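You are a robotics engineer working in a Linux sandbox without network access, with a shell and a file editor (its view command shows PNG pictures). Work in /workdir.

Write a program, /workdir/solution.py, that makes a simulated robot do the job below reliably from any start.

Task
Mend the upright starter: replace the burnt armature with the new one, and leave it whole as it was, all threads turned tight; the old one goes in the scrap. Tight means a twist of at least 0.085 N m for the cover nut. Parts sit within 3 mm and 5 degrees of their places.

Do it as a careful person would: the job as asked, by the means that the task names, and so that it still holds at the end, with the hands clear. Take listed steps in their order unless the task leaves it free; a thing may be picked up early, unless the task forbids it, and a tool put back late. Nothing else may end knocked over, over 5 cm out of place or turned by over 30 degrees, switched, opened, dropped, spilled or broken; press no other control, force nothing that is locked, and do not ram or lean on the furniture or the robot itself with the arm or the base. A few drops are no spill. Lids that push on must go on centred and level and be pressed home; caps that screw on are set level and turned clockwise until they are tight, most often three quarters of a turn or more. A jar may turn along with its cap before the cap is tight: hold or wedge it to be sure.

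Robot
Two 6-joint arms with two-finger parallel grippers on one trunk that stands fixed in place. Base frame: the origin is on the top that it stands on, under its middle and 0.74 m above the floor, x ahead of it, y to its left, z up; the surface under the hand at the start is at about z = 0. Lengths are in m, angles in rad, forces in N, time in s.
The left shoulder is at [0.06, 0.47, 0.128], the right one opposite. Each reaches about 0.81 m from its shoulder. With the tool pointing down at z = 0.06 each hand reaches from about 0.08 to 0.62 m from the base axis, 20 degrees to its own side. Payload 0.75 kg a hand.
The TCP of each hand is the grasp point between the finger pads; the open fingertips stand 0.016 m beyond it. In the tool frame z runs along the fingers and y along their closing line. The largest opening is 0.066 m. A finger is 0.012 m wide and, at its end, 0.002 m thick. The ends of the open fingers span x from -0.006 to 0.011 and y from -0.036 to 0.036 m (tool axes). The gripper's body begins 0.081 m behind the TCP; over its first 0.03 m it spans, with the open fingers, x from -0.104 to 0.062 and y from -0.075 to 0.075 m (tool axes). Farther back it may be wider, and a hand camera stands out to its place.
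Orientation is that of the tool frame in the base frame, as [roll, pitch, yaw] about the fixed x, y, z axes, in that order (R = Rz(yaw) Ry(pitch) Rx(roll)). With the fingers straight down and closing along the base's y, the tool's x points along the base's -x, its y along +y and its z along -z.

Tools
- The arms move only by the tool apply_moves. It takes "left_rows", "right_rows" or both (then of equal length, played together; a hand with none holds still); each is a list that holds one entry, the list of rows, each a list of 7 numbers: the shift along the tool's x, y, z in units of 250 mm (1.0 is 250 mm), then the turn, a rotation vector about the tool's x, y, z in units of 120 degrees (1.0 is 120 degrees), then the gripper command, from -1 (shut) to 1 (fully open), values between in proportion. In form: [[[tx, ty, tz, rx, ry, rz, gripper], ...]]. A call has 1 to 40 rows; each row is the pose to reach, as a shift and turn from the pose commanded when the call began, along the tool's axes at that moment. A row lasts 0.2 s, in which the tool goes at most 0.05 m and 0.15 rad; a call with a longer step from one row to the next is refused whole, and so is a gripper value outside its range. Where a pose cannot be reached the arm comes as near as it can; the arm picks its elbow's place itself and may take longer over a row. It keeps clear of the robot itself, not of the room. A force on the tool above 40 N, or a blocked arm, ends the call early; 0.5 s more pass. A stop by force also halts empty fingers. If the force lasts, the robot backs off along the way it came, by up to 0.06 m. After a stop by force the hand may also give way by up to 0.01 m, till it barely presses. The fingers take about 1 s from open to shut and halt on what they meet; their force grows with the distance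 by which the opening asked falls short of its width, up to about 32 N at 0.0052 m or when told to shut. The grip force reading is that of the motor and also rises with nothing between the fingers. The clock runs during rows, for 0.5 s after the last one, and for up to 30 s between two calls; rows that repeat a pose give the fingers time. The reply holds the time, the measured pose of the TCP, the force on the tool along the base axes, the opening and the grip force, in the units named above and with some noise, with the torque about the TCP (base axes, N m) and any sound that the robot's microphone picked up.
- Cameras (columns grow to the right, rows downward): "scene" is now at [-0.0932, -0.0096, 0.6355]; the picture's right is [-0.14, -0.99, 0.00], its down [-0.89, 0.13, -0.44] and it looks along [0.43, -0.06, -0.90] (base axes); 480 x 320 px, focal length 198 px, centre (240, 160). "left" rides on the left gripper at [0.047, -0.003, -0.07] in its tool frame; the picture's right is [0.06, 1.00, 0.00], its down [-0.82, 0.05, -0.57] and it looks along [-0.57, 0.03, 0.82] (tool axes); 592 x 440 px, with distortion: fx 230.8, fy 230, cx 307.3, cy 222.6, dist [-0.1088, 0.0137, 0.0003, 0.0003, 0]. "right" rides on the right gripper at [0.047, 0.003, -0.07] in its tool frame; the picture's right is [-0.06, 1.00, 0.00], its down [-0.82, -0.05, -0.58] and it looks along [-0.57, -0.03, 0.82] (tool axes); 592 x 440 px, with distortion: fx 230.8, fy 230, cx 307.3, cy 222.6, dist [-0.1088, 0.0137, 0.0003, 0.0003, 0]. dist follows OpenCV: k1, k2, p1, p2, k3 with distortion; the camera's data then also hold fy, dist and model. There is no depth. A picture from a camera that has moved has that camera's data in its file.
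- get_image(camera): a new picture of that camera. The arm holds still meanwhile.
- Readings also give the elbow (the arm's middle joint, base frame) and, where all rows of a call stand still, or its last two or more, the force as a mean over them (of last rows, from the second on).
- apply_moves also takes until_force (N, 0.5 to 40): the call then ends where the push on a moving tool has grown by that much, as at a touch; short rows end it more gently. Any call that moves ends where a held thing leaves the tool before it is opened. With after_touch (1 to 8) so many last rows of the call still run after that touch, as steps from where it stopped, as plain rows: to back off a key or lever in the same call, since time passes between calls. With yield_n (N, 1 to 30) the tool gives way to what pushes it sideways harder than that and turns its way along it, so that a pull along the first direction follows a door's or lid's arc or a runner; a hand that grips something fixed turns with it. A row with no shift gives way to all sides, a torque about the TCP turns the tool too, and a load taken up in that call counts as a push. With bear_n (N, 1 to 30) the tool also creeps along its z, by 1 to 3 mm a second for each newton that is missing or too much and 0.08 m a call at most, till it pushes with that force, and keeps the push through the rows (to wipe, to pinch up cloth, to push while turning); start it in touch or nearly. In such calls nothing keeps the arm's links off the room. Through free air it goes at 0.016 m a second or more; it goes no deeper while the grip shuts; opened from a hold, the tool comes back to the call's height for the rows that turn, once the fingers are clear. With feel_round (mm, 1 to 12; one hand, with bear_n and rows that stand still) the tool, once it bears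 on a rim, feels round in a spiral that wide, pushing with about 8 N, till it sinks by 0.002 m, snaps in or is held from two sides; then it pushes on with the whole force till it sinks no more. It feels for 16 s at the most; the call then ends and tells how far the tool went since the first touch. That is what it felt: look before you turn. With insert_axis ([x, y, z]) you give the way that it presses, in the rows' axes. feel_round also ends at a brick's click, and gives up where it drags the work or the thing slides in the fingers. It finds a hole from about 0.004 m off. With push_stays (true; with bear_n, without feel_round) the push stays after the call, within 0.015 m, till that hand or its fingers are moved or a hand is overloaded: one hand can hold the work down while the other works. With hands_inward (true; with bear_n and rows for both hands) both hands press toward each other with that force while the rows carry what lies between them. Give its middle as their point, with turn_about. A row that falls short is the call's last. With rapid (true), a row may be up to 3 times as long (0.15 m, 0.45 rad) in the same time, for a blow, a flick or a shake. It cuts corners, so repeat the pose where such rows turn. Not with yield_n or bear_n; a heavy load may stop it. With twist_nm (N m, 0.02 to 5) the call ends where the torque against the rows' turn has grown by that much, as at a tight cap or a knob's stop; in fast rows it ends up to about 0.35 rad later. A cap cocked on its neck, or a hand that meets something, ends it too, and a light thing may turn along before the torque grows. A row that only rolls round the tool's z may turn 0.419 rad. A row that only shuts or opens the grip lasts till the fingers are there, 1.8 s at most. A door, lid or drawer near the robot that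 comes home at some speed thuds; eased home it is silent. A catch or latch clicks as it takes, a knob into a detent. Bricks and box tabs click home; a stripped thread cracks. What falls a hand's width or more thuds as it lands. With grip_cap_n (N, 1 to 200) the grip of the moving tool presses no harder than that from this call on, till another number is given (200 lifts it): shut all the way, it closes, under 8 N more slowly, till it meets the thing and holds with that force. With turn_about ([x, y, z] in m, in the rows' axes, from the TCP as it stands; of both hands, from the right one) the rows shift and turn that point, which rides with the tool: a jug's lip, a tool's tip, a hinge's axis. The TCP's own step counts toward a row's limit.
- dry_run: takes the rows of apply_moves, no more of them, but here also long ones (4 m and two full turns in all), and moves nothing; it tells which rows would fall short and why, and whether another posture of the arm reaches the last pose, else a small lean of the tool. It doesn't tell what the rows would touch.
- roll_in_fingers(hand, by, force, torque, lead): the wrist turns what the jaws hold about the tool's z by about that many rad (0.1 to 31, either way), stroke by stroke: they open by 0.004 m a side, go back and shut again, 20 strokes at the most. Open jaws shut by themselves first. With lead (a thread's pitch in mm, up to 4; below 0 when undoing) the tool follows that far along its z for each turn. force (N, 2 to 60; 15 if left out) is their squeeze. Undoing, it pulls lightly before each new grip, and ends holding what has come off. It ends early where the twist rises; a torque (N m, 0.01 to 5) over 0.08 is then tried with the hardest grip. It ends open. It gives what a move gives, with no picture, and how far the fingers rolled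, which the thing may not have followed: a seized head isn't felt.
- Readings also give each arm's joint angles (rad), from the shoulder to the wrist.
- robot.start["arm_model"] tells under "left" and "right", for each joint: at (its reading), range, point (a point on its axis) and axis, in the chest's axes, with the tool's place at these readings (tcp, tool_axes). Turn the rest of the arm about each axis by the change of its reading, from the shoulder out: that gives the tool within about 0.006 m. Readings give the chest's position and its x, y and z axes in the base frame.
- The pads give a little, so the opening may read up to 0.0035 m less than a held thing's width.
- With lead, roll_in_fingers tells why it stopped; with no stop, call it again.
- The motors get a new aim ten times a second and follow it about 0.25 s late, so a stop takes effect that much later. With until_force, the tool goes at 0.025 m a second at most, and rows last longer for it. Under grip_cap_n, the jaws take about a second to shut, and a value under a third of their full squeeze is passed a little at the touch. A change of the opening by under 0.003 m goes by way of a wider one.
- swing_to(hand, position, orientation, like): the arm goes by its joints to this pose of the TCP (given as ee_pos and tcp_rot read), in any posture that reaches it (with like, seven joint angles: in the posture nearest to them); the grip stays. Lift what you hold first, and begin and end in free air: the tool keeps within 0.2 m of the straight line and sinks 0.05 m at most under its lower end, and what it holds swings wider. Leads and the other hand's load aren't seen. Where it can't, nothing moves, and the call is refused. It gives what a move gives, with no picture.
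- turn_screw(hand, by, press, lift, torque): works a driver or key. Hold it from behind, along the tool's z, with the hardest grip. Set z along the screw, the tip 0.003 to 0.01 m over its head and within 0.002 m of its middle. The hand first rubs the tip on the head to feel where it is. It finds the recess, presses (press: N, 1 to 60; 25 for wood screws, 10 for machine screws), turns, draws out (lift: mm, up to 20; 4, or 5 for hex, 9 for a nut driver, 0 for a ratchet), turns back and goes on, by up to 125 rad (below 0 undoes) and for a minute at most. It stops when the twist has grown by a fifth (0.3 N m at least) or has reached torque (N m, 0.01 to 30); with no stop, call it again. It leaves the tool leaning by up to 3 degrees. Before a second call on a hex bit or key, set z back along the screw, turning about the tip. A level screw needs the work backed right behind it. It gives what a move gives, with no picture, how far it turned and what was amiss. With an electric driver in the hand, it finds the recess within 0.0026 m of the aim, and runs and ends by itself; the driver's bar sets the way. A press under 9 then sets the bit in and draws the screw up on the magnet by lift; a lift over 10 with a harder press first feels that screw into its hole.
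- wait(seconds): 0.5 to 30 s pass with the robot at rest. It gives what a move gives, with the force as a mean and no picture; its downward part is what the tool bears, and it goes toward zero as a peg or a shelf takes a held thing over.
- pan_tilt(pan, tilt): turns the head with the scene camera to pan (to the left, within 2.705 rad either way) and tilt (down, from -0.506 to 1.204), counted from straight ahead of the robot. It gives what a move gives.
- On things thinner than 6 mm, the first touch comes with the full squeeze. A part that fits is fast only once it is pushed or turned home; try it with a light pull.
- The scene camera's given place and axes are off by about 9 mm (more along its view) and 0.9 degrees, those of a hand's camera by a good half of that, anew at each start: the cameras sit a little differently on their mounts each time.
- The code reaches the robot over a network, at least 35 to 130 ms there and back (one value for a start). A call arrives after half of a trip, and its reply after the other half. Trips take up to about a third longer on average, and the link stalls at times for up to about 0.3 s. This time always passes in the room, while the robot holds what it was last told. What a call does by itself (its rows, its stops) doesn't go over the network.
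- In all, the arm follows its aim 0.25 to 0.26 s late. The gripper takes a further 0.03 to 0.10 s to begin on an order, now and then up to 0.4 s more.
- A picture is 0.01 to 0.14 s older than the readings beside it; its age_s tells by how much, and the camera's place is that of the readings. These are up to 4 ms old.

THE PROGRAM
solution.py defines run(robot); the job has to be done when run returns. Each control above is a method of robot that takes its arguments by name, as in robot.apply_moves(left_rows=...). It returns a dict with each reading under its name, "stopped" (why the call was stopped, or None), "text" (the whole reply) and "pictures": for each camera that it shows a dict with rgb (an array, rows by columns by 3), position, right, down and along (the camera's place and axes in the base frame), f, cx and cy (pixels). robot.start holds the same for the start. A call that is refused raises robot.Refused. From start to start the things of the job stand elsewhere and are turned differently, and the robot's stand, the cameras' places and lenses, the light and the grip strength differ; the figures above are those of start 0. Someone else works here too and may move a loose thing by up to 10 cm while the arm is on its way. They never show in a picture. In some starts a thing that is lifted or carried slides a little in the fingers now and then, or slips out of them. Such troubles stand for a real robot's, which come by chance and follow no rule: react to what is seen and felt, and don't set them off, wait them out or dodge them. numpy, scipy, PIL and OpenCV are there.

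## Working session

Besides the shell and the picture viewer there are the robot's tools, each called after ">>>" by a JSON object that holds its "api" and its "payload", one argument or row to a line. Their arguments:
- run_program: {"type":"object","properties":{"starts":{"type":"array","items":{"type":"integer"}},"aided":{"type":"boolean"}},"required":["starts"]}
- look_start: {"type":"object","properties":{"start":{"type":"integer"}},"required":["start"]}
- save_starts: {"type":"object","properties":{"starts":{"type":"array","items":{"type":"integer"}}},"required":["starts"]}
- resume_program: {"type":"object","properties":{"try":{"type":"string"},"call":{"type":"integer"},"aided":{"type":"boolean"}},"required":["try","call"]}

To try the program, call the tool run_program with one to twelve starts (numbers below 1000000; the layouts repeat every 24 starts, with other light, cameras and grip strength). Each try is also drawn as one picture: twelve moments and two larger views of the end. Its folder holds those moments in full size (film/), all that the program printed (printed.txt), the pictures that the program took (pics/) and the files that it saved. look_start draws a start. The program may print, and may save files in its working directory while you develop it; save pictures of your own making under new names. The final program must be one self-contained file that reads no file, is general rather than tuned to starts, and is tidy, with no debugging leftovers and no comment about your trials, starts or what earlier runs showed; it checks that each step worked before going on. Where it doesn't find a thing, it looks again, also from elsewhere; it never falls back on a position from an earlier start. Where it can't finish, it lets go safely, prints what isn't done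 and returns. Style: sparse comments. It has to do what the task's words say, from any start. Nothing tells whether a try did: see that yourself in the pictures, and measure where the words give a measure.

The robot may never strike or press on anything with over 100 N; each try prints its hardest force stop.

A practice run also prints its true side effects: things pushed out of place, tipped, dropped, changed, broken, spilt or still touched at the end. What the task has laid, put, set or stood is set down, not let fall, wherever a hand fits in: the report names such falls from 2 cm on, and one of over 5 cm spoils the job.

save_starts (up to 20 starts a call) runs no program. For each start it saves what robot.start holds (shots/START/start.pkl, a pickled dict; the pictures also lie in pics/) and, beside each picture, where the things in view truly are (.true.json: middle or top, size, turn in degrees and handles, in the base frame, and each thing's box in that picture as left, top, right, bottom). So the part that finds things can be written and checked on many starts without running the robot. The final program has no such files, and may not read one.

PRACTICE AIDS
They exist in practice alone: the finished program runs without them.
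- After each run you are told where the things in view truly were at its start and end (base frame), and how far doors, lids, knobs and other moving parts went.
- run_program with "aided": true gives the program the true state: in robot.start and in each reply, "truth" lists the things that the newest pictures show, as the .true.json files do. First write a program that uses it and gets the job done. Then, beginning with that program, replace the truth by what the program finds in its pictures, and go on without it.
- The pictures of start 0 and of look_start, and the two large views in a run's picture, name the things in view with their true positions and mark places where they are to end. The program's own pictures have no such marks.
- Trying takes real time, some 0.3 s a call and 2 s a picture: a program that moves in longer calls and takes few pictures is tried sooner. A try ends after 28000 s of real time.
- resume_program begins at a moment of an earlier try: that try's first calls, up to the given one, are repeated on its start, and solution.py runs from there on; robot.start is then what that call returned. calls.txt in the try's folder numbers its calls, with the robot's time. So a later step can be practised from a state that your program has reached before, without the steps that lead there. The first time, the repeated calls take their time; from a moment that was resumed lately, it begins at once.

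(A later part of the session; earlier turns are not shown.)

```bash
cd /workdir/src; cat a_base.py b_shape.py
```

```text
"""Replace the burnt armature of the upright starter.

Poses are 4x4 matrices in the base frame; shapes are drawn in millimetres.
"""
from contextlib import suppress
from copy import copy
from itertools import islice, product

import cv2
import numpy as np
from scipy.linalg import block_diag
from scipy.spatial.transform import Rotation

MM = 0.001
DEG = np.pi / 180
X, Y, Z = np.eye(3)
DOWN = np.diag([-1.0, 1.0, -1.0])


class Trouble(Exception):
    """A step did not work."""


# ---------------------------------------------------------------- geometry

def rot(v):
    return cv2.Rodrigues(np.array(v, float))[0]


def rotvec(R):
    return Rotation.from_matrix(R).as_rotvec()


def pose(t=(0, 0, 0), R=np.eye(3)):
    T = np.eye(4)
    T[:3, :3], T[:3, 3] = R, t
    return T


def inv(T):
    return pose(-T[:3, :3].T @ T[:3, 3], T[:3, :3].T)


def apply(T, points):
    return np.asarray(points) @ T[:3, :3].T + T[:3, 3]


def nudge(T, d):
    """T shifted by d[:3] and turned about its origin by d[3:], in the outer frame."""
    return pose(T[:3, 3] + d[:3], rot(d[3:]) @ T[:3, :3])


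def gap(A, B):
    """The nudge that takes A to B."""
    return np.r_[B[:3, 3] - A[:3, 3], rotvec(B[:3, :3] @ A[:3, :3].T)]


def raised(T, height):
    return pose(height * Z) @ T


def spin(angle):
    return pose(R=rot(angle * Z))


def heading(v):
    return np.arctan2(v[1], v[0])


def wrap(angle, period=2 * np.pi):
    return (angle + period / 2) % period - period / 2


def norm(v):
    return np.linalg.norm(v, axis=-1)


def first(items):
    return items[0]


def root(covariance):
    values, vectors = np.linalg.eigh(covariance)
    return vectors * np.sqrt(np.maximum(values, 1e-14))


def spread(shift, turn):
    """Covariance of a nudge from its standard deviations."""
    return np.diag(np.r_[np.ones(3) * shift, np.ones(3) * turn] ** 2)


def turned(covariance, R):
    B = block_diag(R, R)
    return B @ covariance @ B.T


def pivoted(covariance, lever):
    """Covariance of a nudge about a point, as seen at another that lies lever from it."""
    B = np.eye(6)
    B[:3, 3:] = np.cross(np.eye(3), lever).T
    return B @ covariance @ B.T


def flat(T):
    """The nearest pose that stands level on the table."""
    return pose(T[:3, 3] * [1, 1, 0]) @ spin(heading(T[:3, 0]))


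# ---------------------------------------------------------------- shapes

class Shape:
    """Convex solids that hide things, edges to be matched and patches of colour."""

    def __init__(self, *parts):
        self.solids, self.edges, self.sides, self.patches, self.marks = [], [], [], [], []
        for shape, T in parts:
            R, t = T[:3, :3], T[:3, 3]
            self.solids += [(N @ R.T, d + N @ R.T @ t) for N, d in shape.solids]
            self.edges += [(apply(T, P), D @ R.T) for P, D in shape.edges]
            self.sides += [(apply(T, P), R @ axis, r) for P, axis, r in shape.sides]
            self.patches += [(apply(T, P), colour, w) for P, colour, w in shape.patches]

    def ring(self, r, z, x=0, y=0):
        n = int(12 + 1.8 * r)
        a = (np.arange(n) + 0.5) * 2 * np.pi / n
        radial = np.c_[np.cos(a), np.sin(a), 0 * a]
        self.edges.append(((r * radial + [x, y, z]) * MM, np.cross(Z, radial)))

    def line(self, a, b, pitch=6):
        a, b = np.array(a, float), np.array(b, float)
        n = max(2, int(norm(b - a) / pitch))
        t = np.arange(1, n + 1)[:, None] / (n + 1)
        self.edges.append(((a + t * (b - a)) * MM, np.tile((b - a) / norm(b - a), (n, 1))))

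    def cylinder(self, r, z0, z1, x=0, y=0, r1=None, edges="bts", pitch=4):
        """edges: which of the bottom rim, top rim and sides show."""
        r1 = r if r1 is None else r1
        a = np.arange(20) * np.pi / 10
        N = np.c_[np.cos(a), np.sin(a), np.full(20, (r - r1) / (z1 - z0))]
        d = np.r_[N @ [x, y, z0] + 0.985 * r - 0.15, z1 - 0.2, -z0 - 0.2]
        self.solids.append((np.vstack([N, Z, -Z]), d * MM))
        if "b" in edges:
            self.ring(r, z0, x, y)
        if "t" in edges:
            self.ring(r1, z1, x, y)
        if "s" in edges:
            self.flanks(r, z0, z1, x, y, pitch)

    def flanks(self, r, z0, z1, x=0, y=0, pitch=4):
        z = np.linspace(z0, z1, max(2, int((z1 - z0) / pitch)) + 2)[1:-1]
        self.sides.append((np.c_[0 * z + x, 0 * z + y, z] * MM, Z, r * MM))

    def prism(self, corners, z0, z1, edges="bts", pitch=6):
        corners = np.array(corners, float)
        following = np.roll(corners, -1, 0)
        N = np.cross(np.c_[following - corners, np.zeros(len(corners))], Z)
        N /= norm(N)[:, None]
        d = np.r_[(N[:, :2] * corners).sum(1), z1, -z0] - 0.2
        self.solids.append((np.vstack([N, Z, -Z]), d * MM))
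        for a, b in zip(corners, following):
            for key, ends in (("b", ([*a, z0], [*b, z0])), ("t", ([*a, z1], [*b, z1])),
                              ("s", ([*a, z0], [*a, z1]))):
                if key in edges:
                    self.line(*ends, pitch)

    def box(self, xs, ys, z0, z1, **options):
        (x0, x1), (y0, y1) = sorted(xs), sorted(ys)
        self.prism([(x0, y0), (x1, y0), (x1, y1), (x0, y1)], z0, z1, **options)

    def patch(self, colour, points, weight=1.0, mark=False):
        """A negative weight is for points not of this colour. A mark tells one face from the other."""
        (self.marks if mark else self.patches).append((np.array(points, float) * MM, colour, weight))

    def points(self):
        return np.vstack([part[0] for part in self.edges + self.sides])

    def size(self):
        return norm(self.points()).max()

    def outline(self, eye):
        """Points on all edges, with their directions, for an eye at this place."""
        edges = list(self.edges)
        for P, axis, r in self.sides:
            out = eye - P[0]
            out = out - axis * (out @ axis)
            cos = min(r / norm(out), 1)
            out /= norm(out)
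            for sign in (-1, 1):
                radial = cos * out + sign * np.sqrt(1 - cos * cos) * np.cross(axis, out)
                edges.append((P + r * radial, np.tile(axis, (len(P), 1))))
        return np.vstack([e[0] for e in edges]), np.vstack([e[1] for e in edges])

    def hides(self, eye, points):
        hidden = np.zeros(len(points), bool)
        rays = points - eye
        for N, d in self.solids:
            rate = rays @ N.T
            t = (d - N @ eye) / np.where(abs(rate) < 1e-12, 1e-12, rate)
            hidden |= np.where(rate < 0, t, 0).max(1) < np.where(rate >= 0, t, 1).min(1).clip(max=1)
        return hidden


def lattice(xs, ys, zs):
    return np.stack(np.meshgrid(xs, ys, zs), -1).reshape(-1, 3)


def circle(r, z, n=12, x=0):
    a = np.arange(n) * 2 * np.pi / n
    return np.c_[x + r * np.cos(a), r * np.sin(a), np.full(n, z)]


STUD_X, STUD_TOP = 35, 157
PLATE_Z, COVER_Z, NUT_Z, ARMATURE_Z = 114, 117, 145, 28
# A top corner of the starter's base, and a corner of the tray's floor.
BASE, TRAY_FLOOR = np.array([(75, 58, 10.5), (76, 51, 4)]) * MM


def housing_shape():
    s = Shape()
    s.box((-75, 75), (-58, 58), 0, 10.5, edges="bt")
    s.cylinder(26, 35, 57.5, edges="bs")
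    s.cylinder(26, 57.5, PLATE_Z)
    for k in (-1, 1):
        s.cylinder(2.4, 56, STUD_TOP, x=k * STUD_X, edges="s", pitch=5)
        s.box((-9.7, 9.7), (k * 20, k * 50), 34, 44)
        s.box((-11.3, 11.3), (k * 29, k * 52), 10.5, 34)
        s.box((k * 20, k * 41.6), (-6.4, 6.4), 46, 56)
    grid = lattice(np.arange(-98, 99, 7), np.arange(-80.5, 81, 7), 10.6)
    inside = (abs(grid[:, 0]) < 75) & (abs(grid[:, 1]) < 58)
    s.patch("blue", grid[inside], 0.3)
    s.patch("blue", grid[~inside], -0.3)
    return s


def plate_shape():
    s = Shape()
    s.cylinder(26, 0, 3, edges="bt")
    s.ring(12.5, 3)
    s.ring(19, -4)
    for k in (-1, 1):
        s.box((-5, 5), (k * 13, k * 21.4), 3, 12, edges="t", pitch=2.5)
        s.cylinder(6.8, 0, 3, x=k * STUD_X, edges="bt")
        s.box((k * 24, k * 31), (-4.9, 4.9), 0, 3, edges="t")
    s.patch("maroon", lattice([-18, 18], [-11, 0, 11], 1.5), 1)
    s.patch("maroon", lattice([-28, 28, -35, 35], 0, 1.5), 0.7)
    s.patch("maroon", lattice([-26, 0, 26], [-33, 33], 1.5), -1)
    for z, weight in ((12, -2.5), (0, 2.5)):
        s.patch("maroon", lattice([-2, 2], [-19, -16, 16, 19], z), weight, mark=True)
    return s


def cover_shape():
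    s = Shape()
    s.ring(22.8, 0)
    s.cylinder(26, 0, 26)
    s.cylinder(26, 26, 28, r1=24, edges="t")
    s.cylinder(9, 28, 32.5)
    s.cylinder(9, 32.5, 34, r1=7.5, edges="t")
    for k in (-1, 1):
        s.cylinder(7, 20, 28, x=k * STUD_X)
        s.box((k * 24, k * 31), (-5.5, 5.5), 20, 28, edges="bt")
    s.patch("grey", np.vstack([circle(18, 20, 10), circle(12, 0, 6)]), 0.6)
    s.patch("grey", lattice([-29, 29, -38, 38], 0, 24), 0.6)
    s.patch("grey", lattice([-30, 0, 30], [-38, 38], 20), -0.6)
    return s


def nut_shape():
    s = Shape()
    s.cylinder(7, 0, 1.3, edges="b")
    s.cylinder(5.8, 1.3, 14, edges="ts", pitch=2.5)
    s.ring(2.7, 14)
    s.ring(2.7, 0)
    s.patch("brass", np.vstack([circle(4.2, 13, 8), circle(3.5, 5, 4)]), 1.5)
    s.patch("brass", lattice([-11, 11], [-11, 11], [-4, 18]), -1)
    return s


def armature_shape(new):
    s = Shape()
    s.cylinder(4.8, 0.3, 12.4, pitch=3)
    s.cylinder(4.6, 12.4, 34, edges="s")
    s.cylinder(12, 34, 43, r1=17, edges="")
    s.cylinder(17.6, 43, 75.6, edges="bt")
    s.flanks(18.3, 43, 75.6, pitch=2.5)
    s.cylinder(16.8, 75.6, 81, r1=16, edges="")
    s.cylinder(16, 81, 84.2, r1=12, edges="")
    s.cylinder(10.9, 84.7, 100.5, pitch=2.5)
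    s.cylinder(10.9, 100.5, 102, r1=9.4, edges="t")
    s.cylinder(4, 102, 112.7, pitch=2)
    s.patch("grey", lattice(0, 0, [5, 11, 17, 23, 29, 108]), 0.7)
    s.patch("grey", lattice(0, [-19, 19], [5, 15, 25]), -0.5)
    s.patch("grey", lattice(0, [-30, 30], [45, 60, 75]), -0.5)
    if new:
        s.patch("grey", lattice([0, -7], [-7, 7], [50, 60, 70]), 0.5)
        s.patch("copper", lattice([0, -5], [-5, 5], [81, 87, 93, 99]), 0.8)
        s.patch("copper", lattice(-5, [-8, 0, 8], 39), 0.4)
    else:
        s.patch("dark", lattice([0, -7], [-9, 9], [42, 52, 62, 72]), 0.5)
        s.patch("dark", lattice(0, [-4, 4], [82, 90, 98]), 0.5)
    return s


def block_shape():
    s = Shape()
    s.box((-62, 62), (-22, 22), 4, 40, edges="t", pitch=4)
    s.box((-62, 62), (-36, 36), 0, 4, edges="t", pitch=4)
    for k in (-1, 1):
        s.ring(5.5, 40, k * 32)
    s.patch("pale", lattice([-55, -45, -18, -6, 6, 18, 45, 55], [-15, 0, 15], 40), 1)
    s.patch("pale", lattice(np.arange(-54, 55, 12), [-60, 60], 20), -0.5)
    s.patch("pale", lattice([-78, 78], [-15, 0, 15], 20), -0.5)
    return s


def tray_shape():
    s = Shape()
    s.box((-80, 80), (-55, 55), 0, 4, edges="")
    for k in (-1, 1):
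        s.box((-80, 80), (k * 51, k * 55), 0, 35, edges="")
        s.box((k * 76, k * 80), (-55, 55), 0, 35, edges="")
        s.line((-72, k * 55, 35), (72, k * 55, 35), 4)
        s.line((k * 80, -47, 35), (k * 80, 47, 35), 4)
    grid = lattice(np.arange(-104, 105, 16), np.arange(-77, 78, 14), 30)
    inside = (abs(grid[:, 0]) < 80) & (abs(grid[:, 1]) < 55)
    s.patch("red", grid[inside], 0.5)
    s.patch("red", grid[~inside], -0.5)
    return s


def leaflet_shape():
    """Its foot is the y axis, and it leans back toward x."""
    s = Shape()
    face, back = np.array([-265, 0, 134]) / 297, np.array([265, 0, 59]) / 271.5
    s.solids.append((np.array([face, back, Y, -Y, -Z, Z]), np.array([0, 188.4, 210, 210, 0, 265]) * MM))
    corners = np.array([(1, -210, 2), (1, 210, 2), (135, 210, 267), (135, -210, 267)]) + face
    for a, b in zip(corners, np.roll(corners, -1, 0)):
        s.line(a, b, 12)
    y, up = lattice(np.arange(-234, 235, 26), np.arange(-39, 200, 26), 0)[:, :2].T
    grid, inside = np.c_[up.clip(0) * 0.45 + up.clip(max=0), y, up.clip(0) * 0.89], (abs(y) < 210) & (up > 0)
    s.patch("white", grid[inside], 0.4)
    s.patch("table", grid[~inside & (up < 80)], 0.6)
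    return s


def finger_shape(opening):
    s = Shape()
    for k in (-1, 1):
        def at(x, y, z):
            return x, k * (y + opening / 2 / MM), z
        s.line(at(-3.4, 0.45, 11), at(-22.8, 5.9, -42), 3.5)
        s.line(at(7, 0, 16.65), at(-1.5, -0.15, 16.35), 1.5)
        s.line(at(9.4, 1.4, 13.8), at(14.4, 11.8, -10.6), 2.5)
    return s


HOUSING, PLATE, COVER, NUT = housing_shape(), plate_shape(), cover_shape(), nut_shape()
NEW, BURNT = armature_shape(new=True), armature_shape(new=False)
BLOCK, TRAY, LEAFLET = block_shape(), tray_shape(), leaflet_shape()


def tipped(angle, x, z):
    return pose(np.array([x, 0, z]) * MM, rot(angle * DEG * Y))


UPRIGHT, LYING = np.eye(4), tipped(90, -57, 18.3)
PLATE_RESTS = [tipped(0, 0, 4), tipped(180, 0, 12)]
COVER_RESTS = [UPRIGHT, tipped(180, 0, 34)]
NUT_RESTS = [UPRIGHT, tipped(98, -7, 7), tipped(180, 0, 14)]
# Let go of like this, a nut falls upright, or else on its side.
NUT_LEANS = [tipped(16, 0, 2), tipped(120, -6, 12)]
```

```bash
cd /workdir/src; cat c_view.py d_arm.py
```

```text
# ---------------------------------------------------------------- pictures

class Picture:
    def __init__(self, data):
        self.rgb = np.ascontiguousarray(data["rgb"])
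        self.size = np.array(self.rgb.shape[1::-1])
        self.f = np.array([data["f"], data.get("fy", data["f"])])
        self.centre = np.array([data["cx"], data["cy"]])
        self.dist = np.array(data.get("dist", np.zeros(5)), float)
        u, _, v = np.linalg.svd(np.array([data["right"], data["down"], data["along"]]).T)
        self.camera = pose(data["position"], u @ v)
        r, g, b = self.rgb.astype(np.float32).transpose(2, 0, 1)
        self.tones = cv2.GaussianBlur(np.dstack([0.3 * r + 0.59 * g + 0.11 * b, b - r, g - (r + b) / 2]), (0, 0), 0.6)
        self.blocked = np.zeros(self.rgb.shape[:2], np.uint8)
        self.blockers = Shape()
        self.maps = {}

    def project(self, P):
        depth = np.maximum(P[..., 2], 1e-3)
        x, y = (P[..., 0] / depth).clip(-2.5, 2.5), (P[..., 1] / depth).clip(-2.5, 2.5)
        k1, k2, p1, p2, k3 = self.dist
        r = x * x + y * y
        d = 1 + r * (k1 + r * (k2 + r * k3))
        return np.stack([x * d + 2 * p1 * x * y + p2 * (r + 2 * x * x),
                         y * d + p1 * (r + 2 * y * y) + 2 * p2 * x * y], -1) * self.f + self.centre

    def block_fingers(self, mount, opening):
        hull = np.array([(-3, -0.6, 17.5), (10, -0.6, 17.5), (-3, 3, 17.5), (10, 3, 17.5), (-25, 5.5, -45),
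                         (-25, 25, -45), (15.5, 13.5, -12), (21, 26, -45), (21, 5.5, -45)]) * MM
        for k in (-1, 1):
            ends = apply(inv(mount), (hull + opening / 2 * Y) * [1, k, 1])
            cv2.fillConvexPoly(self.blocked, cv2.convexHull(self.project(ends).astype(np.int32)), 1)
        self.blocked = cv2.dilate(self.blocked, np.ones((7, 7), np.uint8))

    def behind(self, shape, T):
        """The same picture without what this shape at T (base frame) hides."""
        other = copy(self)
        other.blockers = Shape((self.blockers, np.eye(4)), (shape, inv(self.camera) @ T))
        return other

    def shows(self, P):
        uv = self.project(P)
        u, v = uv.clip(0, self.size - 1).round().astype(int).T
        inside = ((uv > 4) & (uv < self.size - 5)).all(1) & (P[:, 2] > 0.02)
        return inside & (self.blocked[v, u] == 0) & ~self.blockers.hides(np.zeros(3), P)

    def contour(self, shape, T):
        """Visible edge points of a shape at T (camera frame), their pixels and normals."""
        eye = inv(T)[:3, 3]
        P, D = shape.outline(eye)
        Q = apply(T, P)
        uv = self.project(Q)
        along = self.project(apply(T, P + 1e-4 * D)) - uv
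        length = norm(along)
        ok = self.shows(Q) & (length * Q[:, 2] > 0.25e-4 * self.f[0])
        ok[ok] = ~shape.hides(eye, P[ok])
        return Q[ok], uv[ok], along[ok, ::-1] * [1, -1] / length[ok, None]

    def slopes(self, P, origin, normals):
        """Pixels along the normals per unit of nudge about origin."""
        uv = self.project(P)
        g = np.stack([((self.project(P + 1e-5 * e) - uv) * normals).sum(1) for e in (X, Y, Z)], 1) / 1e-5
        return np.c_[g, np.cross(P - origin, g)]

    def ridges(self, uv, normals, reach):
        """Offsets and strengths of the edges that cross each normal."""
        s = np.arange(-reach - 1, reach + 1.01, 0.5)
        profile = 0
        for k in (-1, 0, 1):
            at = (uv + k * normals[:, ::-1] * [-1, 1])[:, None] + s[:, None] * normals[:, None]
            profile = profile + cv2.remap(self.tones, at.astype(np.float32), None, cv2.INTER_CUBIC,
                                          borderMode=cv2.BORDER_REPLICATE) / 3
        m = norm(profile[:, 2:] - profile[:, :-2])
        a, b, c = m[:, :-2], m[:, 1:-1], m[:, 2:]
        peak = (b >= c) & (b > a)
        offset = s[2:-2] + 0.25 * (a - c) / np.minimum(a - 2 * b + c, -1e-6) * peak
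        return offset, peak * ((b - 2.5) / 10).clip(0, 2) ** 0.7

    def colour(self, name):
        """How far each pixel is of this colour, from -1 to 1. The table sets the white balance."""
        if "tint" not in self.maps:
            r, g, b = np.log(cv2.GaussianBlur(self.rgb, (0, 0), 0.8).astype(np.float32) + 8).transpose(2, 0, 1)
            tint = np.dstack([r - g, g - b, g])
            wood = (abs(r - b - 0.6) < 0.3) & (abs(r - g - 0.72 * (g - b)) < 0.15) & (g > 4)
            table = np.median(tint[wood], axis=0) if wood.mean() > 0.03 else np.float32([0.23, 0.33, 4.7])
            self.maps["tint"] = tint - table
        if name not in self.maps:
            u, v, light = self.maps["tint"].transpose(2, 0, 1)
            least = np.minimum
            value = {"blue": lambda: -0.75 - u - v,
                     "grey": lambda: 0.37 - abs(u + v + 0.47),
                     "white": lambda: least(-0.25 - u - v, light - 0.1),
                     "pale": lambda: least(0.25 - abs(u + v), light - 0.2),
                     "dark": lambda: least(0.37 - abs(u + v + 0.47), -0.15 - light),
                     "red": lambda: u - v - 0.55,
                     "maroon": lambda: least(u - v - 0.22, 0.8 - u + v),
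                     "copper": lambda: least(u + v - 0.12, 0.35 - abs(u - v - 0.08)),
                     "brass": lambda: least(v - 0.27, 0.32 - u),
                     "table": lambda: least(0.17 - np.hypot(u, v), 0.55 - abs(light + 0.2))}[name]()
            self.maps[name] = (5 * value).clip(-1, 1) * (1 - self.blocked)
        return self.maps[name]

    def plain(self):
        """Where there is nothing but table."""
        slope = np.hypot(*(norm(cv2.Sobel(self.tones, cv2.CV_32F, *d, scale=1 / 8)) for d in ((1, 0), (0, 1))))
        return np.float32((self.colour("table") > -0.4) & (slope < 0.065 * (self.tones[..., 0] + 10)))

    def sample(self, image, P):
        uv = self.project(P).astype(np.float32)
        rows = uv.reshape(-1, *uv.shape[-2:])
        return np.vstack([cv2.remap(image, rows[i:i + 30000], None, cv2.INTER_LINEAR)
                          for i in range(0, len(rows), 30000)]).reshape(uv.shape[:-1])

    def colours(self, shape, T, marks=False):
        """The patches of a shape at T that show: points, colour map and weight."""
        eye, found, depth = inv(T)[:3, 3], [], 0.001 if marks else 0.02
        for P, colour, weight in shape.marks if marks else shape.patches:
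            nearer = P + depth * (eye - P) / norm(eye - P)[:, None]
            P = apply(T, P[~shape.hides(eye, nearer)])
            P = P[~self.blockers.hides(np.zeros(3), P)]
            if len(P):
                found.append((P, self.colour(colour), weight))
        return found

    def likeness(self, shape, T):
        """How well the colours fit, from -1 to 1."""
        patches = self.colours(shape, T) + self.colours(shape, T, marks=True)
        terms = [(self.sample(image, P[self.shows(P)]), w) for P, image, w in patches if self.shows(P).any()]
        return sum(w * v.sum() for v, w in terms) / max(sum(abs(w) * len(v) for v, w in terms), 1)

    def edge_maps(self):
        """Edge strength for eight directions of the normal."""
        if "edges" not in self.maps:
            gx, gy = (cv2.Sobel(self.tones, cv2.CV_32F, *d, scale=1 / 8) for d in ((1, 0), (0, 1)))
            m = np.stack([norm(gx * np.cos(a) + gy * np.sin(a)) for a in np.arange(8, dtype=np.float32) * np.pi / 8])
            whole = np.sqrt(m[0] ** 2 + m[4] ** 2) + 1e-3
            self.maps["edges"] = ((m / whole) ** 6 - 0.25) * whole / (whole + 6) * (1 - self.blocked)
        return self.maps["edges"]


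def seek(picture, shape, T, covariance, tries=300):
    """Coarse search for a shape near T (camera frame), by edges and colours."""
    L = root(covariance)
    rng = np.random.default_rng(0)
    mean, scatter = np.zeros(6), np.eye(6)
    for _ in range(14):
        here = nudge(T, L @ mean)
        P, _, normals = picture.contour(shape, here)
        if len(P) < 6:
            break
        reach = np.sqrt(np.mean(norm(picture.slopes(P, here[:3, 3], normals) @ L @ root(scatter)) ** 2))
        bins = np.round(heading(normals.T) * 8 / np.pi).astype(int) % 8
        terms = [(P[bins == k], picture.edge_maps()[k], 2.0) for k in set(bins)]
        terms += picture.colours(shape, here)
        ys = mean + rng.standard_normal((tries, 6)) @ root(scatter).T
        ds = ys @ L.T
        Rs = Rotation.from_rotvec(ds[:, 3:]).as_matrix()
        score = -0.5 * (ys ** 2).sum(1)
        for Q, image, weight in terms:
            if len(Q):
                local = apply(inv(here), Q) @ T[:3, :3].T
                soft = cv2.GaussianBlur(image, (0, 0), float(np.clip(0.3 * reach, 0.6, 6)))
                moved = local @ Rs.transpose(0, 2, 1) + (T[:3, 3] + ds[:, :3])[:, None]
                score += weight * picture.sample(soft, moved).sum(1)
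        best = ys[np.argsort(-score)[:tries // 10]]
        mean, scatter = best.mean(0), 1.3 * np.cov(best.T) + 0.15 * scatter
        if reach < 1:
            break
    return nudge(T, L @ mean)


def refine(picture, shape, T, covariance, start=None, widths=(2.5, 1.8, 1.2, 0.8, 0.6)):
    """Fit a shape's edges. Gives pose, covariance and how well they match, from 0 to 1."""
    L = root(covariance)
    y = np.zeros(6) if start is None else np.linalg.solve(L, gap(T, start))
    H, share = np.eye(6), 0.0
    for width in widths:
        here = nudge(T, L @ y)
        P, uv, normals = picture.contour(shape, here)
        if len(P) < 6:
            return T, covariance, 0.0
        J = picture.slopes(P, here[:3, 3], normals) @ L
        offset, strength = picture.ridges(uv, normals, np.ceil(2.5 * width + 1))
        y0 = y
        for _ in range(4):
            miss = offset - (J @ (y - y0))[:, None]
            p = strength * np.exp(-0.5 * (miss / width) ** 2)
            total = p.sum(1) + 0.25
            weight = p.sum(1) / total / max(width, 0.9) ** 2
            H = np.eye(6) + J.T @ (weight[:, None] * J)
            y = y + np.linalg.solve(H, J.T @ ((p * miss).sum(1) / total / max(width, 0.9) ** 2) - y)
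        share = np.mean((strength.clip(0, 1) * np.exp(-0.5 * (miss / 0.6) ** 2)).max(1))
    return nudge(T, L @ y), L @ np.linalg.inv(H) @ L.T, share


def match(picture, shape, T, covariance, wide=True):
    """Fit a shape near T, all in the base frame. Gives its pose and how well the edges match."""
    view = inv(picture.camera)
    T, covariance = view @ T, turned(covariance, view[:3, :3])
    found, _, share = refine(picture, shape, T, covariance, seek(picture, shape, T, covariance) if wide else None)
    return picture.camera @ found, share


def hunt(picture, shape, rests, places, slack, yaws=np.arange(24) * 15 * DEG, tries=4):
    """Search places on the table for a shape in any of its rests. Gives a score and the pose."""
    view, guesses = inv(picture.camera), []
    for rest in rests:
        for yaw in yaws:
            T, score = spin(yaw) @ rest, 0
            for P, colour, weight in shape.patches:
                every = len(P) // 40 + 1
                Q = apply(view, places)[:, None] + apply(T, P[::every]) @ view[:3, :3].T
                score = score + every * weight * picture.sample(picture.colour(colour), Q).sum(1)
            guesses += [(score[i], pose(places[i]) @ T) for i in np.argsort(-score)[:3]]
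    guesses.sort(key=first, reverse=True)
    best = (-1, None)
    for _ in range(tries):
        if guesses:
            T = guesses[0][1]
            guesses = [g for g in guesses if norm(gap(T, g[1]) * [50, 50, 50, 2, 2, 2]) > 1]
            T, share = match(picture, shape, T, spread([0.006, 0.006, slack], [0.5 * DEG, 0.5 * DEG, 10 * DEG]))
            best = max(best, ((share + picture.likeness(shape, view @ T)) / 2, T), key=first)
    return best


# ---------------------------------------------------------------- arms

LOW = np.array([-3.054, -1.815, 0.45, -3.054, 0.2, -3.054]) + 0.04
HIGH = np.array([3.054, 1.221, 3.106, 3.054, 2.199, 3.054]) - 0.04
UPPER, FORE, HAND = np.array([0.05955, 0, 0.3]), 0.3, 0.19974
OPEN, EMPTY, TIP = 0.066, 0.0025, 0.016
SAG = np.array([0, 0.0044, 0.0048, 0.02, 0.02, 0.02])
PARK = np.array([0.1, -0.3, 1.4, 0, 1.9, 0])
MOUNTS = {"left": pose((0.04725, -0.0028, -0.0701), rot(np.array([-28.10, -26.46, 83.65]) * DEG)),
          "right": pose((0.04725, 0.00285, -0.0701), rot(np.array([-26.87, -28.54, 90.21]) * DEG))}

# What the readings don't tell of an arm, as standard deviations: joint zeros, camera mount,
# shoulder's place, bending under its weight, and what is left at the present posture.
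ERRORS = np.r_[[0.9 * DEG] * 3, [3 * DEG] * 3, [5.5 * MM] * 3, [0.6 * DEG] * 3, [3 * MM] * 3,
               0.0004, 0.005, [0.4 * MM] * 3, [0.1 * DEG] * 3]
ZEROS, MOUNT, SHOULDER, BENDING, LOCAL = slice(0, 6), slice(6, 12), slice(12, 15), slice(15, 17), slice(17, 23)


class Belief:
    """Kalman filter over the starter's place and the errors of both arms."""

    def __init__(self):
        self.x = np.zeros(3 + 2 * len(ERRORS))
        self.P = np.diag(np.r_[1, 1, 1, ERRORS, ERRORS] ** 2)

    def starter(self):
        return pose((self.x[0], self.x[1], 0), rot(self.x[2] * Z))

    def place_starter(self, T, shift, turn):
        self.x[:3] = T[0, 3], T[1, 3], heading(T[:3, 0])
        self.P[:3], self.P[:, :3] = 0, 0
        self.P[:3, :3] = np.diag([shift, shift, turn]) ** 2

    def doubt_starter(self, shift, turn):
        self.P[:3, :3] += np.diag([shift, shift, turn]) ** 2

    def linearise(self, predict, states):
        T = predict()
        H = np.zeros((6, len(self.x)))
        for i in states:
            self.x[i] += 1e-5
            H[:, i] = gap(T, predict()) / 1e-5
            self.x[i] -= 1e-5
        return T, H

    def learn(self, H, prior, innovation, posterior):
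        K = self.P @ H.T @ np.linalg.inv(prior)
        self.x += K @ innovation
        self.P -= K @ (prior - posterior) @ K.T


class Arm:
    def __init__(self, job, side):
        self.job, self.side = job, side
        self.sign = -1 if side == "left" else 1
        self.shoulder = np.array([0.06, -0.47 * self.sign, 0.128])
        self.states = 3 + np.arange(len(ERRORS)) + len(ERRORS) * (side == "right")
        self.q, self.load = None, 0.0
        self.read(job.robot.start)
        self.command = self.chain(self.q)[0]
        self.grip = OPEN
        self.held = self.style = self.hold = None
        # Each joint stops short of its command by bias +- band, after the way it came.
        self.friction = np.array([np.zeros(6), [7, 10, 9, 2.5, 2, 6]]).T * 1e-3
        self.doubt = np.tile(np.diag([4e-3, 2e-3]) ** 2, (6, 1, 1))

    def chain(self, q):
        """Nominal tool pose, Jacobian and the torques of the arm's weight."""
        R, p, up = np.eye(3), self.shoulder, self.sign * Z
        axes, points = np.zeros((2, 6, 3))
        for j, (axis, link) in enumerate(((up, 0 * Z), (Y, UPPER), (Y, FORE * Z), (up, 0 * Z), (Y, 0 * Z), (up, HAND * Z))):
            axes[j], points[j] = R @ axis, p
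            R = R @ rot(q[j] * axis)
            p = p + R @ link
        weight = np.zeros(6)
        for mass, at, n in ((0.8, 0.2 * points[1] + 0.8 * points[2], 2), (0.75, 0.45 * points[2] + 0.55 * points[3], 3),
                            (0.85, points[3] + R @ [-0.005, 0, 0.075], 5)):
            lever = at - points[:n]
            weight[:n] += 9.81 * mass * (axes[:n, 1] * lever[:, 0] - axes[:n, 0] * lever[:, 1])
        return pose(p, R), np.vstack([np.cross(axes, p - points).T, axes.T]), weight

    def nominal_joints(self, T):
        d = T[:3, 3] - HAND * T[:3, 2] - self.shoulder
        upper, slant = norm(UPPER), np.arctan2(UPPER[0], UPPER[2])
        bend = np.arccos(np.clip((d @ d - upper ** 2 - FORE ** 2) / (2 * upper * FORE), -1, 1))
        q2 = np.arctan2(norm(d[:2]), d[2]) - np.arctan2(FORE * np.sin(bend), upper + FORE * np.cos(bend)) - slant
        W = (rot(heading(d) * Z) @ rot((q2 + bend + slant) * Y)).T @ T[:3, :3]
        return np.array([self.sign * heading(d), q2, bend + slant, self.sign * heading(W[:, 2]),
                         np.arccos(W[2, 2].clip(-1, 1)), self.sign * np.arctan2(W[2, 1], -W[2, 0])])

    def tool(self, q=None):
        """Where the tool truly is at these readings."""
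        q = self.q if q is None else q
        e = self.job.belief.x[self.states]
        return nudge(pose(e[SHOULDER]) @ self.chain(q + self.unread(q))[0], e[LOCAL])

    def unread(self, q):
        e, (_, J, weight) = self.job.belief.x[self.states], self.chain(q)
        return e[ZEROS] + (e[BENDING] + [0.0004, 0.007]).repeat(3) * (weight - self.load * J[2])

    def mount(self):
        return nudge(MOUNTS[self.side], self.job.belief.x[self.states[MOUNT]])

    def joints(self, T):
        """The readings at which the tool is truly at T."""
        e = self.job.belief.x[self.states]
        q = self.nominal_joints(pose(-e[SHOULDER]) @ nudge(T, -e[LOCAL]))
        return wrap(q - self.unread(q))

    def reaches(self, *poses, margin=0.0):
        qs = np.array([self.joints(T) for T in poses])
        return (qs > LOW + margin).all() and (qs < HIGH - margin).all() and (abs(np.diff(qs, axis=0)) < 2.5).all()

    def drawn_up(self, q, angle):
        """These readings with the shoulder drawn back, and the tool turned no more than need be."""
        T, U = self.chain(q)[0], self.chain(q - angle * np.eye(6)[1])[0]
        kept = self.nominal_joints(pose(apply(U, -HAND * Z) + HAND * T[:3, 2], T[:3, :3]))
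        return (q + wrap(kept - q)).clip(np.minimum(q, LOW), np.maximum(q, HIGH))

    def read(self, reply):
        get = lambda key: np.array(reply[f"{self.side}_{key}"], float)
        q = np.delete(get("joint angles"), 2)
        T, J, _ = self.chain(q)
        told = pose(get("ee_pos"), Rotation.from_euler("xyz", get("tcp_rot")).as_matrix())
        w = np.array([3, 3, 3, 1, 1, 1])
        A = w[:, None] * J
        q += np.linalg.solve(A.T @ A + np.eye(6), A.T @ (w * gap(T, told)))
        if self.q is not None:
            belief, local = self.job.belief, self.states[LOCAL]
            keep = np.exp(-norm((q - self.q) * [1, 1, 1, 1, 1, 0.3]) / 0.6)
            belief.x[local] *= keep
            belief.P[local] *= keep
            belief.P[:, local] *= keep
            belief.P[local, local] += (1 - keep ** 2) * ERRORS[LOCAL] ** 2
        self.q, self.opening, self.squeeze = q, float(get("opening")), float(get("finger_force"))
        self.twist = get("torque")[2]

    def bias(self, q):
        _, J, weight = self.chain(q)
        return self.friction[:, 0] - np.array([0, 0.003, 0, 0, 0, 0]) * (weight - 5.5) + self.load * SAG * J[2]

    def sync(self, q=None):
        """Give the arm an absolute command, which later rows count from."""
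        q = self.q if q is None else q
        q = q + self.bias(q)
        self.command = self.chain(q)[0]
        self.job.call("swing_to", hand=self.side, position=self.command[:3, 3].tolist(),
                      orientation=Rotation.from_matrix(self.command[:3, :3]).as_euler("xyz").tolist(),
                      like=np.insert(q, 2, 0).tolist())

    def play(self, rows, **options):
        """Rows are nudges of the commanded pose along the tool's axes. Gives whether a twist ended them."""
        grip = 2 * self.grip / OPEN - 1
        rows = [[*(d[:3] / 0.25).tolist(), *(d[3:] / (120 * DEG)).tolist(), grip] for d in rows]
        stopped = self.job.call("apply_moves", **{f"{self.side}_rows": [rows]}, **options)["stopped"]
        if stopped:
            self.sync()
            if "torque grew" not in stopped:
                raise Trouble(f"the {self.side} arm was {stopped.split(';')[0]}")
        return bool(stopped)

    def send(self, commands):
        """Play commanded joint angles, one to a row."""
        poses = []
        for q in commands:
            last, T = poses[-1] if poses else self.command, self.chain(q)[0]
            d = gap(last, T)
            n = int(max(norm(d[:3]) / 0.049, norm(d[3:]) / 0.147)) + 1
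            poses += [nudge(last, d * (i + 1) / n) for i in range(n)]
        while poses:
            rows = []
            for T in poses[:40]:
                d = gap(np.eye(4), inv(self.command) @ T)
                if norm(d[3:]) > 2.05:
                    break
                rows.append(d)
            self.play(rows)
            self.command, poses = poses[len(rows) - 1], poses[len(rows):]

    def follow(self, path, free=True, relax=True):
        """Take the joints along a path, leading each by its friction."""
        start, at = self.q, self.q.copy()
        way, run = np.zeros(6), np.zeros(6)
        commands = []
        for q in path:
            moving = abs(q - at) > 0.0005
            new = np.where(moving, np.sign(q - at), way)
            run = np.where(new == way, run, 0) + abs(q - at) * moving
            way, at = new, np.where(moving, q, at)
            commands.append(at + self.bias(at) + way * self.friction[:, 1])
        commands += [commands[-1]] * 2 + [at + self.bias(at)] * relax
        self.send(commands)
        self.job.note(self, start, at, way, run, commands[-2], free)
        if free:
            self.adapt(at - self.q, way, run, norm((at - start)[:5]))

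    def adapt(self, short, way, run, distance):
        for j in np.flatnonzero(way):
            self.doubt[j] += np.diag([3e-3, 1e-3]) ** 2 * min(distance + 0.03, 1)
            h = np.array([1, way[j]])
            noise = 1e-3 + 2e-3 * min(run[j] / 0.2, 1)
            gain = self.doubt[j] @ h / (h @ self.doubt[j] @ h + noise ** 2)
            self.friction[j] += gain * np.clip(short[j], -0.008, 0.008)
            self.friction[j, 1] = self.friction[j, 1].clip(0.0005, 0.025)
            self.doubt[j] -= np.outer(gain, h @ self.doubt[j])

    def line(self, A, B, step):
        d = gap(A, B)
        n = int(max(norm(d[:3]) / step, norm(d[3:]) / min(0.12, 10 * step))) + 1
        poses = [nudge(A, d * (i + 1) / n) for i in range(n)]
        if not self.reaches(A, *poses, margin=-0.03):
            raise Trouble(f"the {self.side} arm doesn't reach")
        return [self.joints(T) for T in poses]

    def glide(self, *poses, step=0.01, **options):
        """Move the tool along straight lines."""
        poses = [self.tool(), *poses]
        self.follow([q for A, B in zip(poses, poses[1:]) for q in self.line(A, B, step)], **options)

    def lower(self, depth, step=0.004, lag=0.0065, clear=0.0):
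        """Go straight down until the tool stalls or trails by lag. Over a clear stretch, a stall is only friction."""
        top, slack = self.tool(), 0.0015
        for down in np.linspace(0, depth, int(depth / step) + 2)[1:]:
            before = self.tool()[2, 3]
            self.glide(raised(top, -down), step=step / 2.5, free=False, relax=False)
            behind = self.tool()[2, 3] - top[2, 3] + down
            self.job.trace(self, "lower", raised(top, -down))
            stalled = before - self.tool()[2, 3] < 0.001
            if behind - slack > (0.008 if down - behind < clear else 0.0022 if stalled else lag):
                break
            slack = max(min(slack, behind), -0.0015)

    def relax(self):
        self.send([self.q + self.bias(self.q)] * 2)

    def arc(self, a, b):
        """Joint angles from a to b, easing in and out."""
        poses = [self.chain(a + (b - a) * t)[0] for t in np.linspace(0, 1, 9)]
        steps = np.array([gap(A, B) for A, B in zip(poses, poses[1:])])
        n = int(8 * max(norm(steps[:, :3]).max() / 0.04, norm(steps[:, 3:]).max() / 0.125)) + 1
        t = np.cumsum([0.3, 0.7] + [1] * (n - 1) + [0.6, 0.25, 0.1])
        return [a + (b - a) * k for k in t / t[-1]]

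    def swing(self, *stops):
        stops = [self.q, *stops]
        self.follow([q for a, b in zip(stops, stops[1:]) if norm(b - a) > 1e-4 for q in self.arc(a, b)])

    def settle(self, T, point=(0, 0, TIP), within=0.3 * MM, height=1 * MM, twist=0.5 * DEG):
        """Bring the tool to T, and this point of it within a fine tolerance."""
        goal = apply(T, point)
        for _ in range(8):
            now = self.tool()
            miss, turn = goal - apply(now, point), gap(now, T)[3:]
            if abs(miss[2]) > height or norm(miss[:2]) > 2.5 * MM or norm(turn[:2]) > 1.2 * DEG or abs(turn[2]) > 3 * DEG:
                self.follow([self.joints(T)])
            elif norm(miss[:2]) > within or abs(turn[2]) > twist:
                J = self.chain(self.q)[1][:, 3:]
                A = np.vstack([(J[:3] + np.cross(J[3:].T, now[:3, :3] @ point).T)[:2], J[5] * 0.05])
                step = np.linalg.solve(A.T @ A + 1e-5 * np.eye(3), A.T @ np.r_[miss[:2], turn[2] * 0.05])
                self.follow([self.q + np.r_[0, 0, 0, step]])
            else:
                return True
        return False

    def roll(self, angle, step=0.4, **options):
        """Turn the last joint alone, clockwise as the tool sees it."""
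        calls = int(abs(angle) / step / 38) + 1
        angle /= calls
        n = int(abs(angle) / step) + 1
        for _ in range(calls):
            self.command = self.command @ spin(angle)
            if self.play([np.r_[np.zeros(5), angle * min(i + 1, n) / n] for i in range(n + 1)], **options):
                return True
        return False

    def rolled(self):
        return self.sign * self.q[5]

    def fingers(self, opening, force=200):
        self.grip = float(opening)
        self.play(np.zeros((2, 6)), grip_cap_n=force)

    def burden(self):
        """Points of the held part, in the tool frame."""
        return apply(self.hold, self.held.shape.points()[::2]) if self.held else np.zeros((0, 3))

    def look(self):
        picture = self.job.picture(self.side)
        picture.camera = self.tool() @ self.mount()
        picture.block_fingers(self.mount(), self.opening)
        return picture
```

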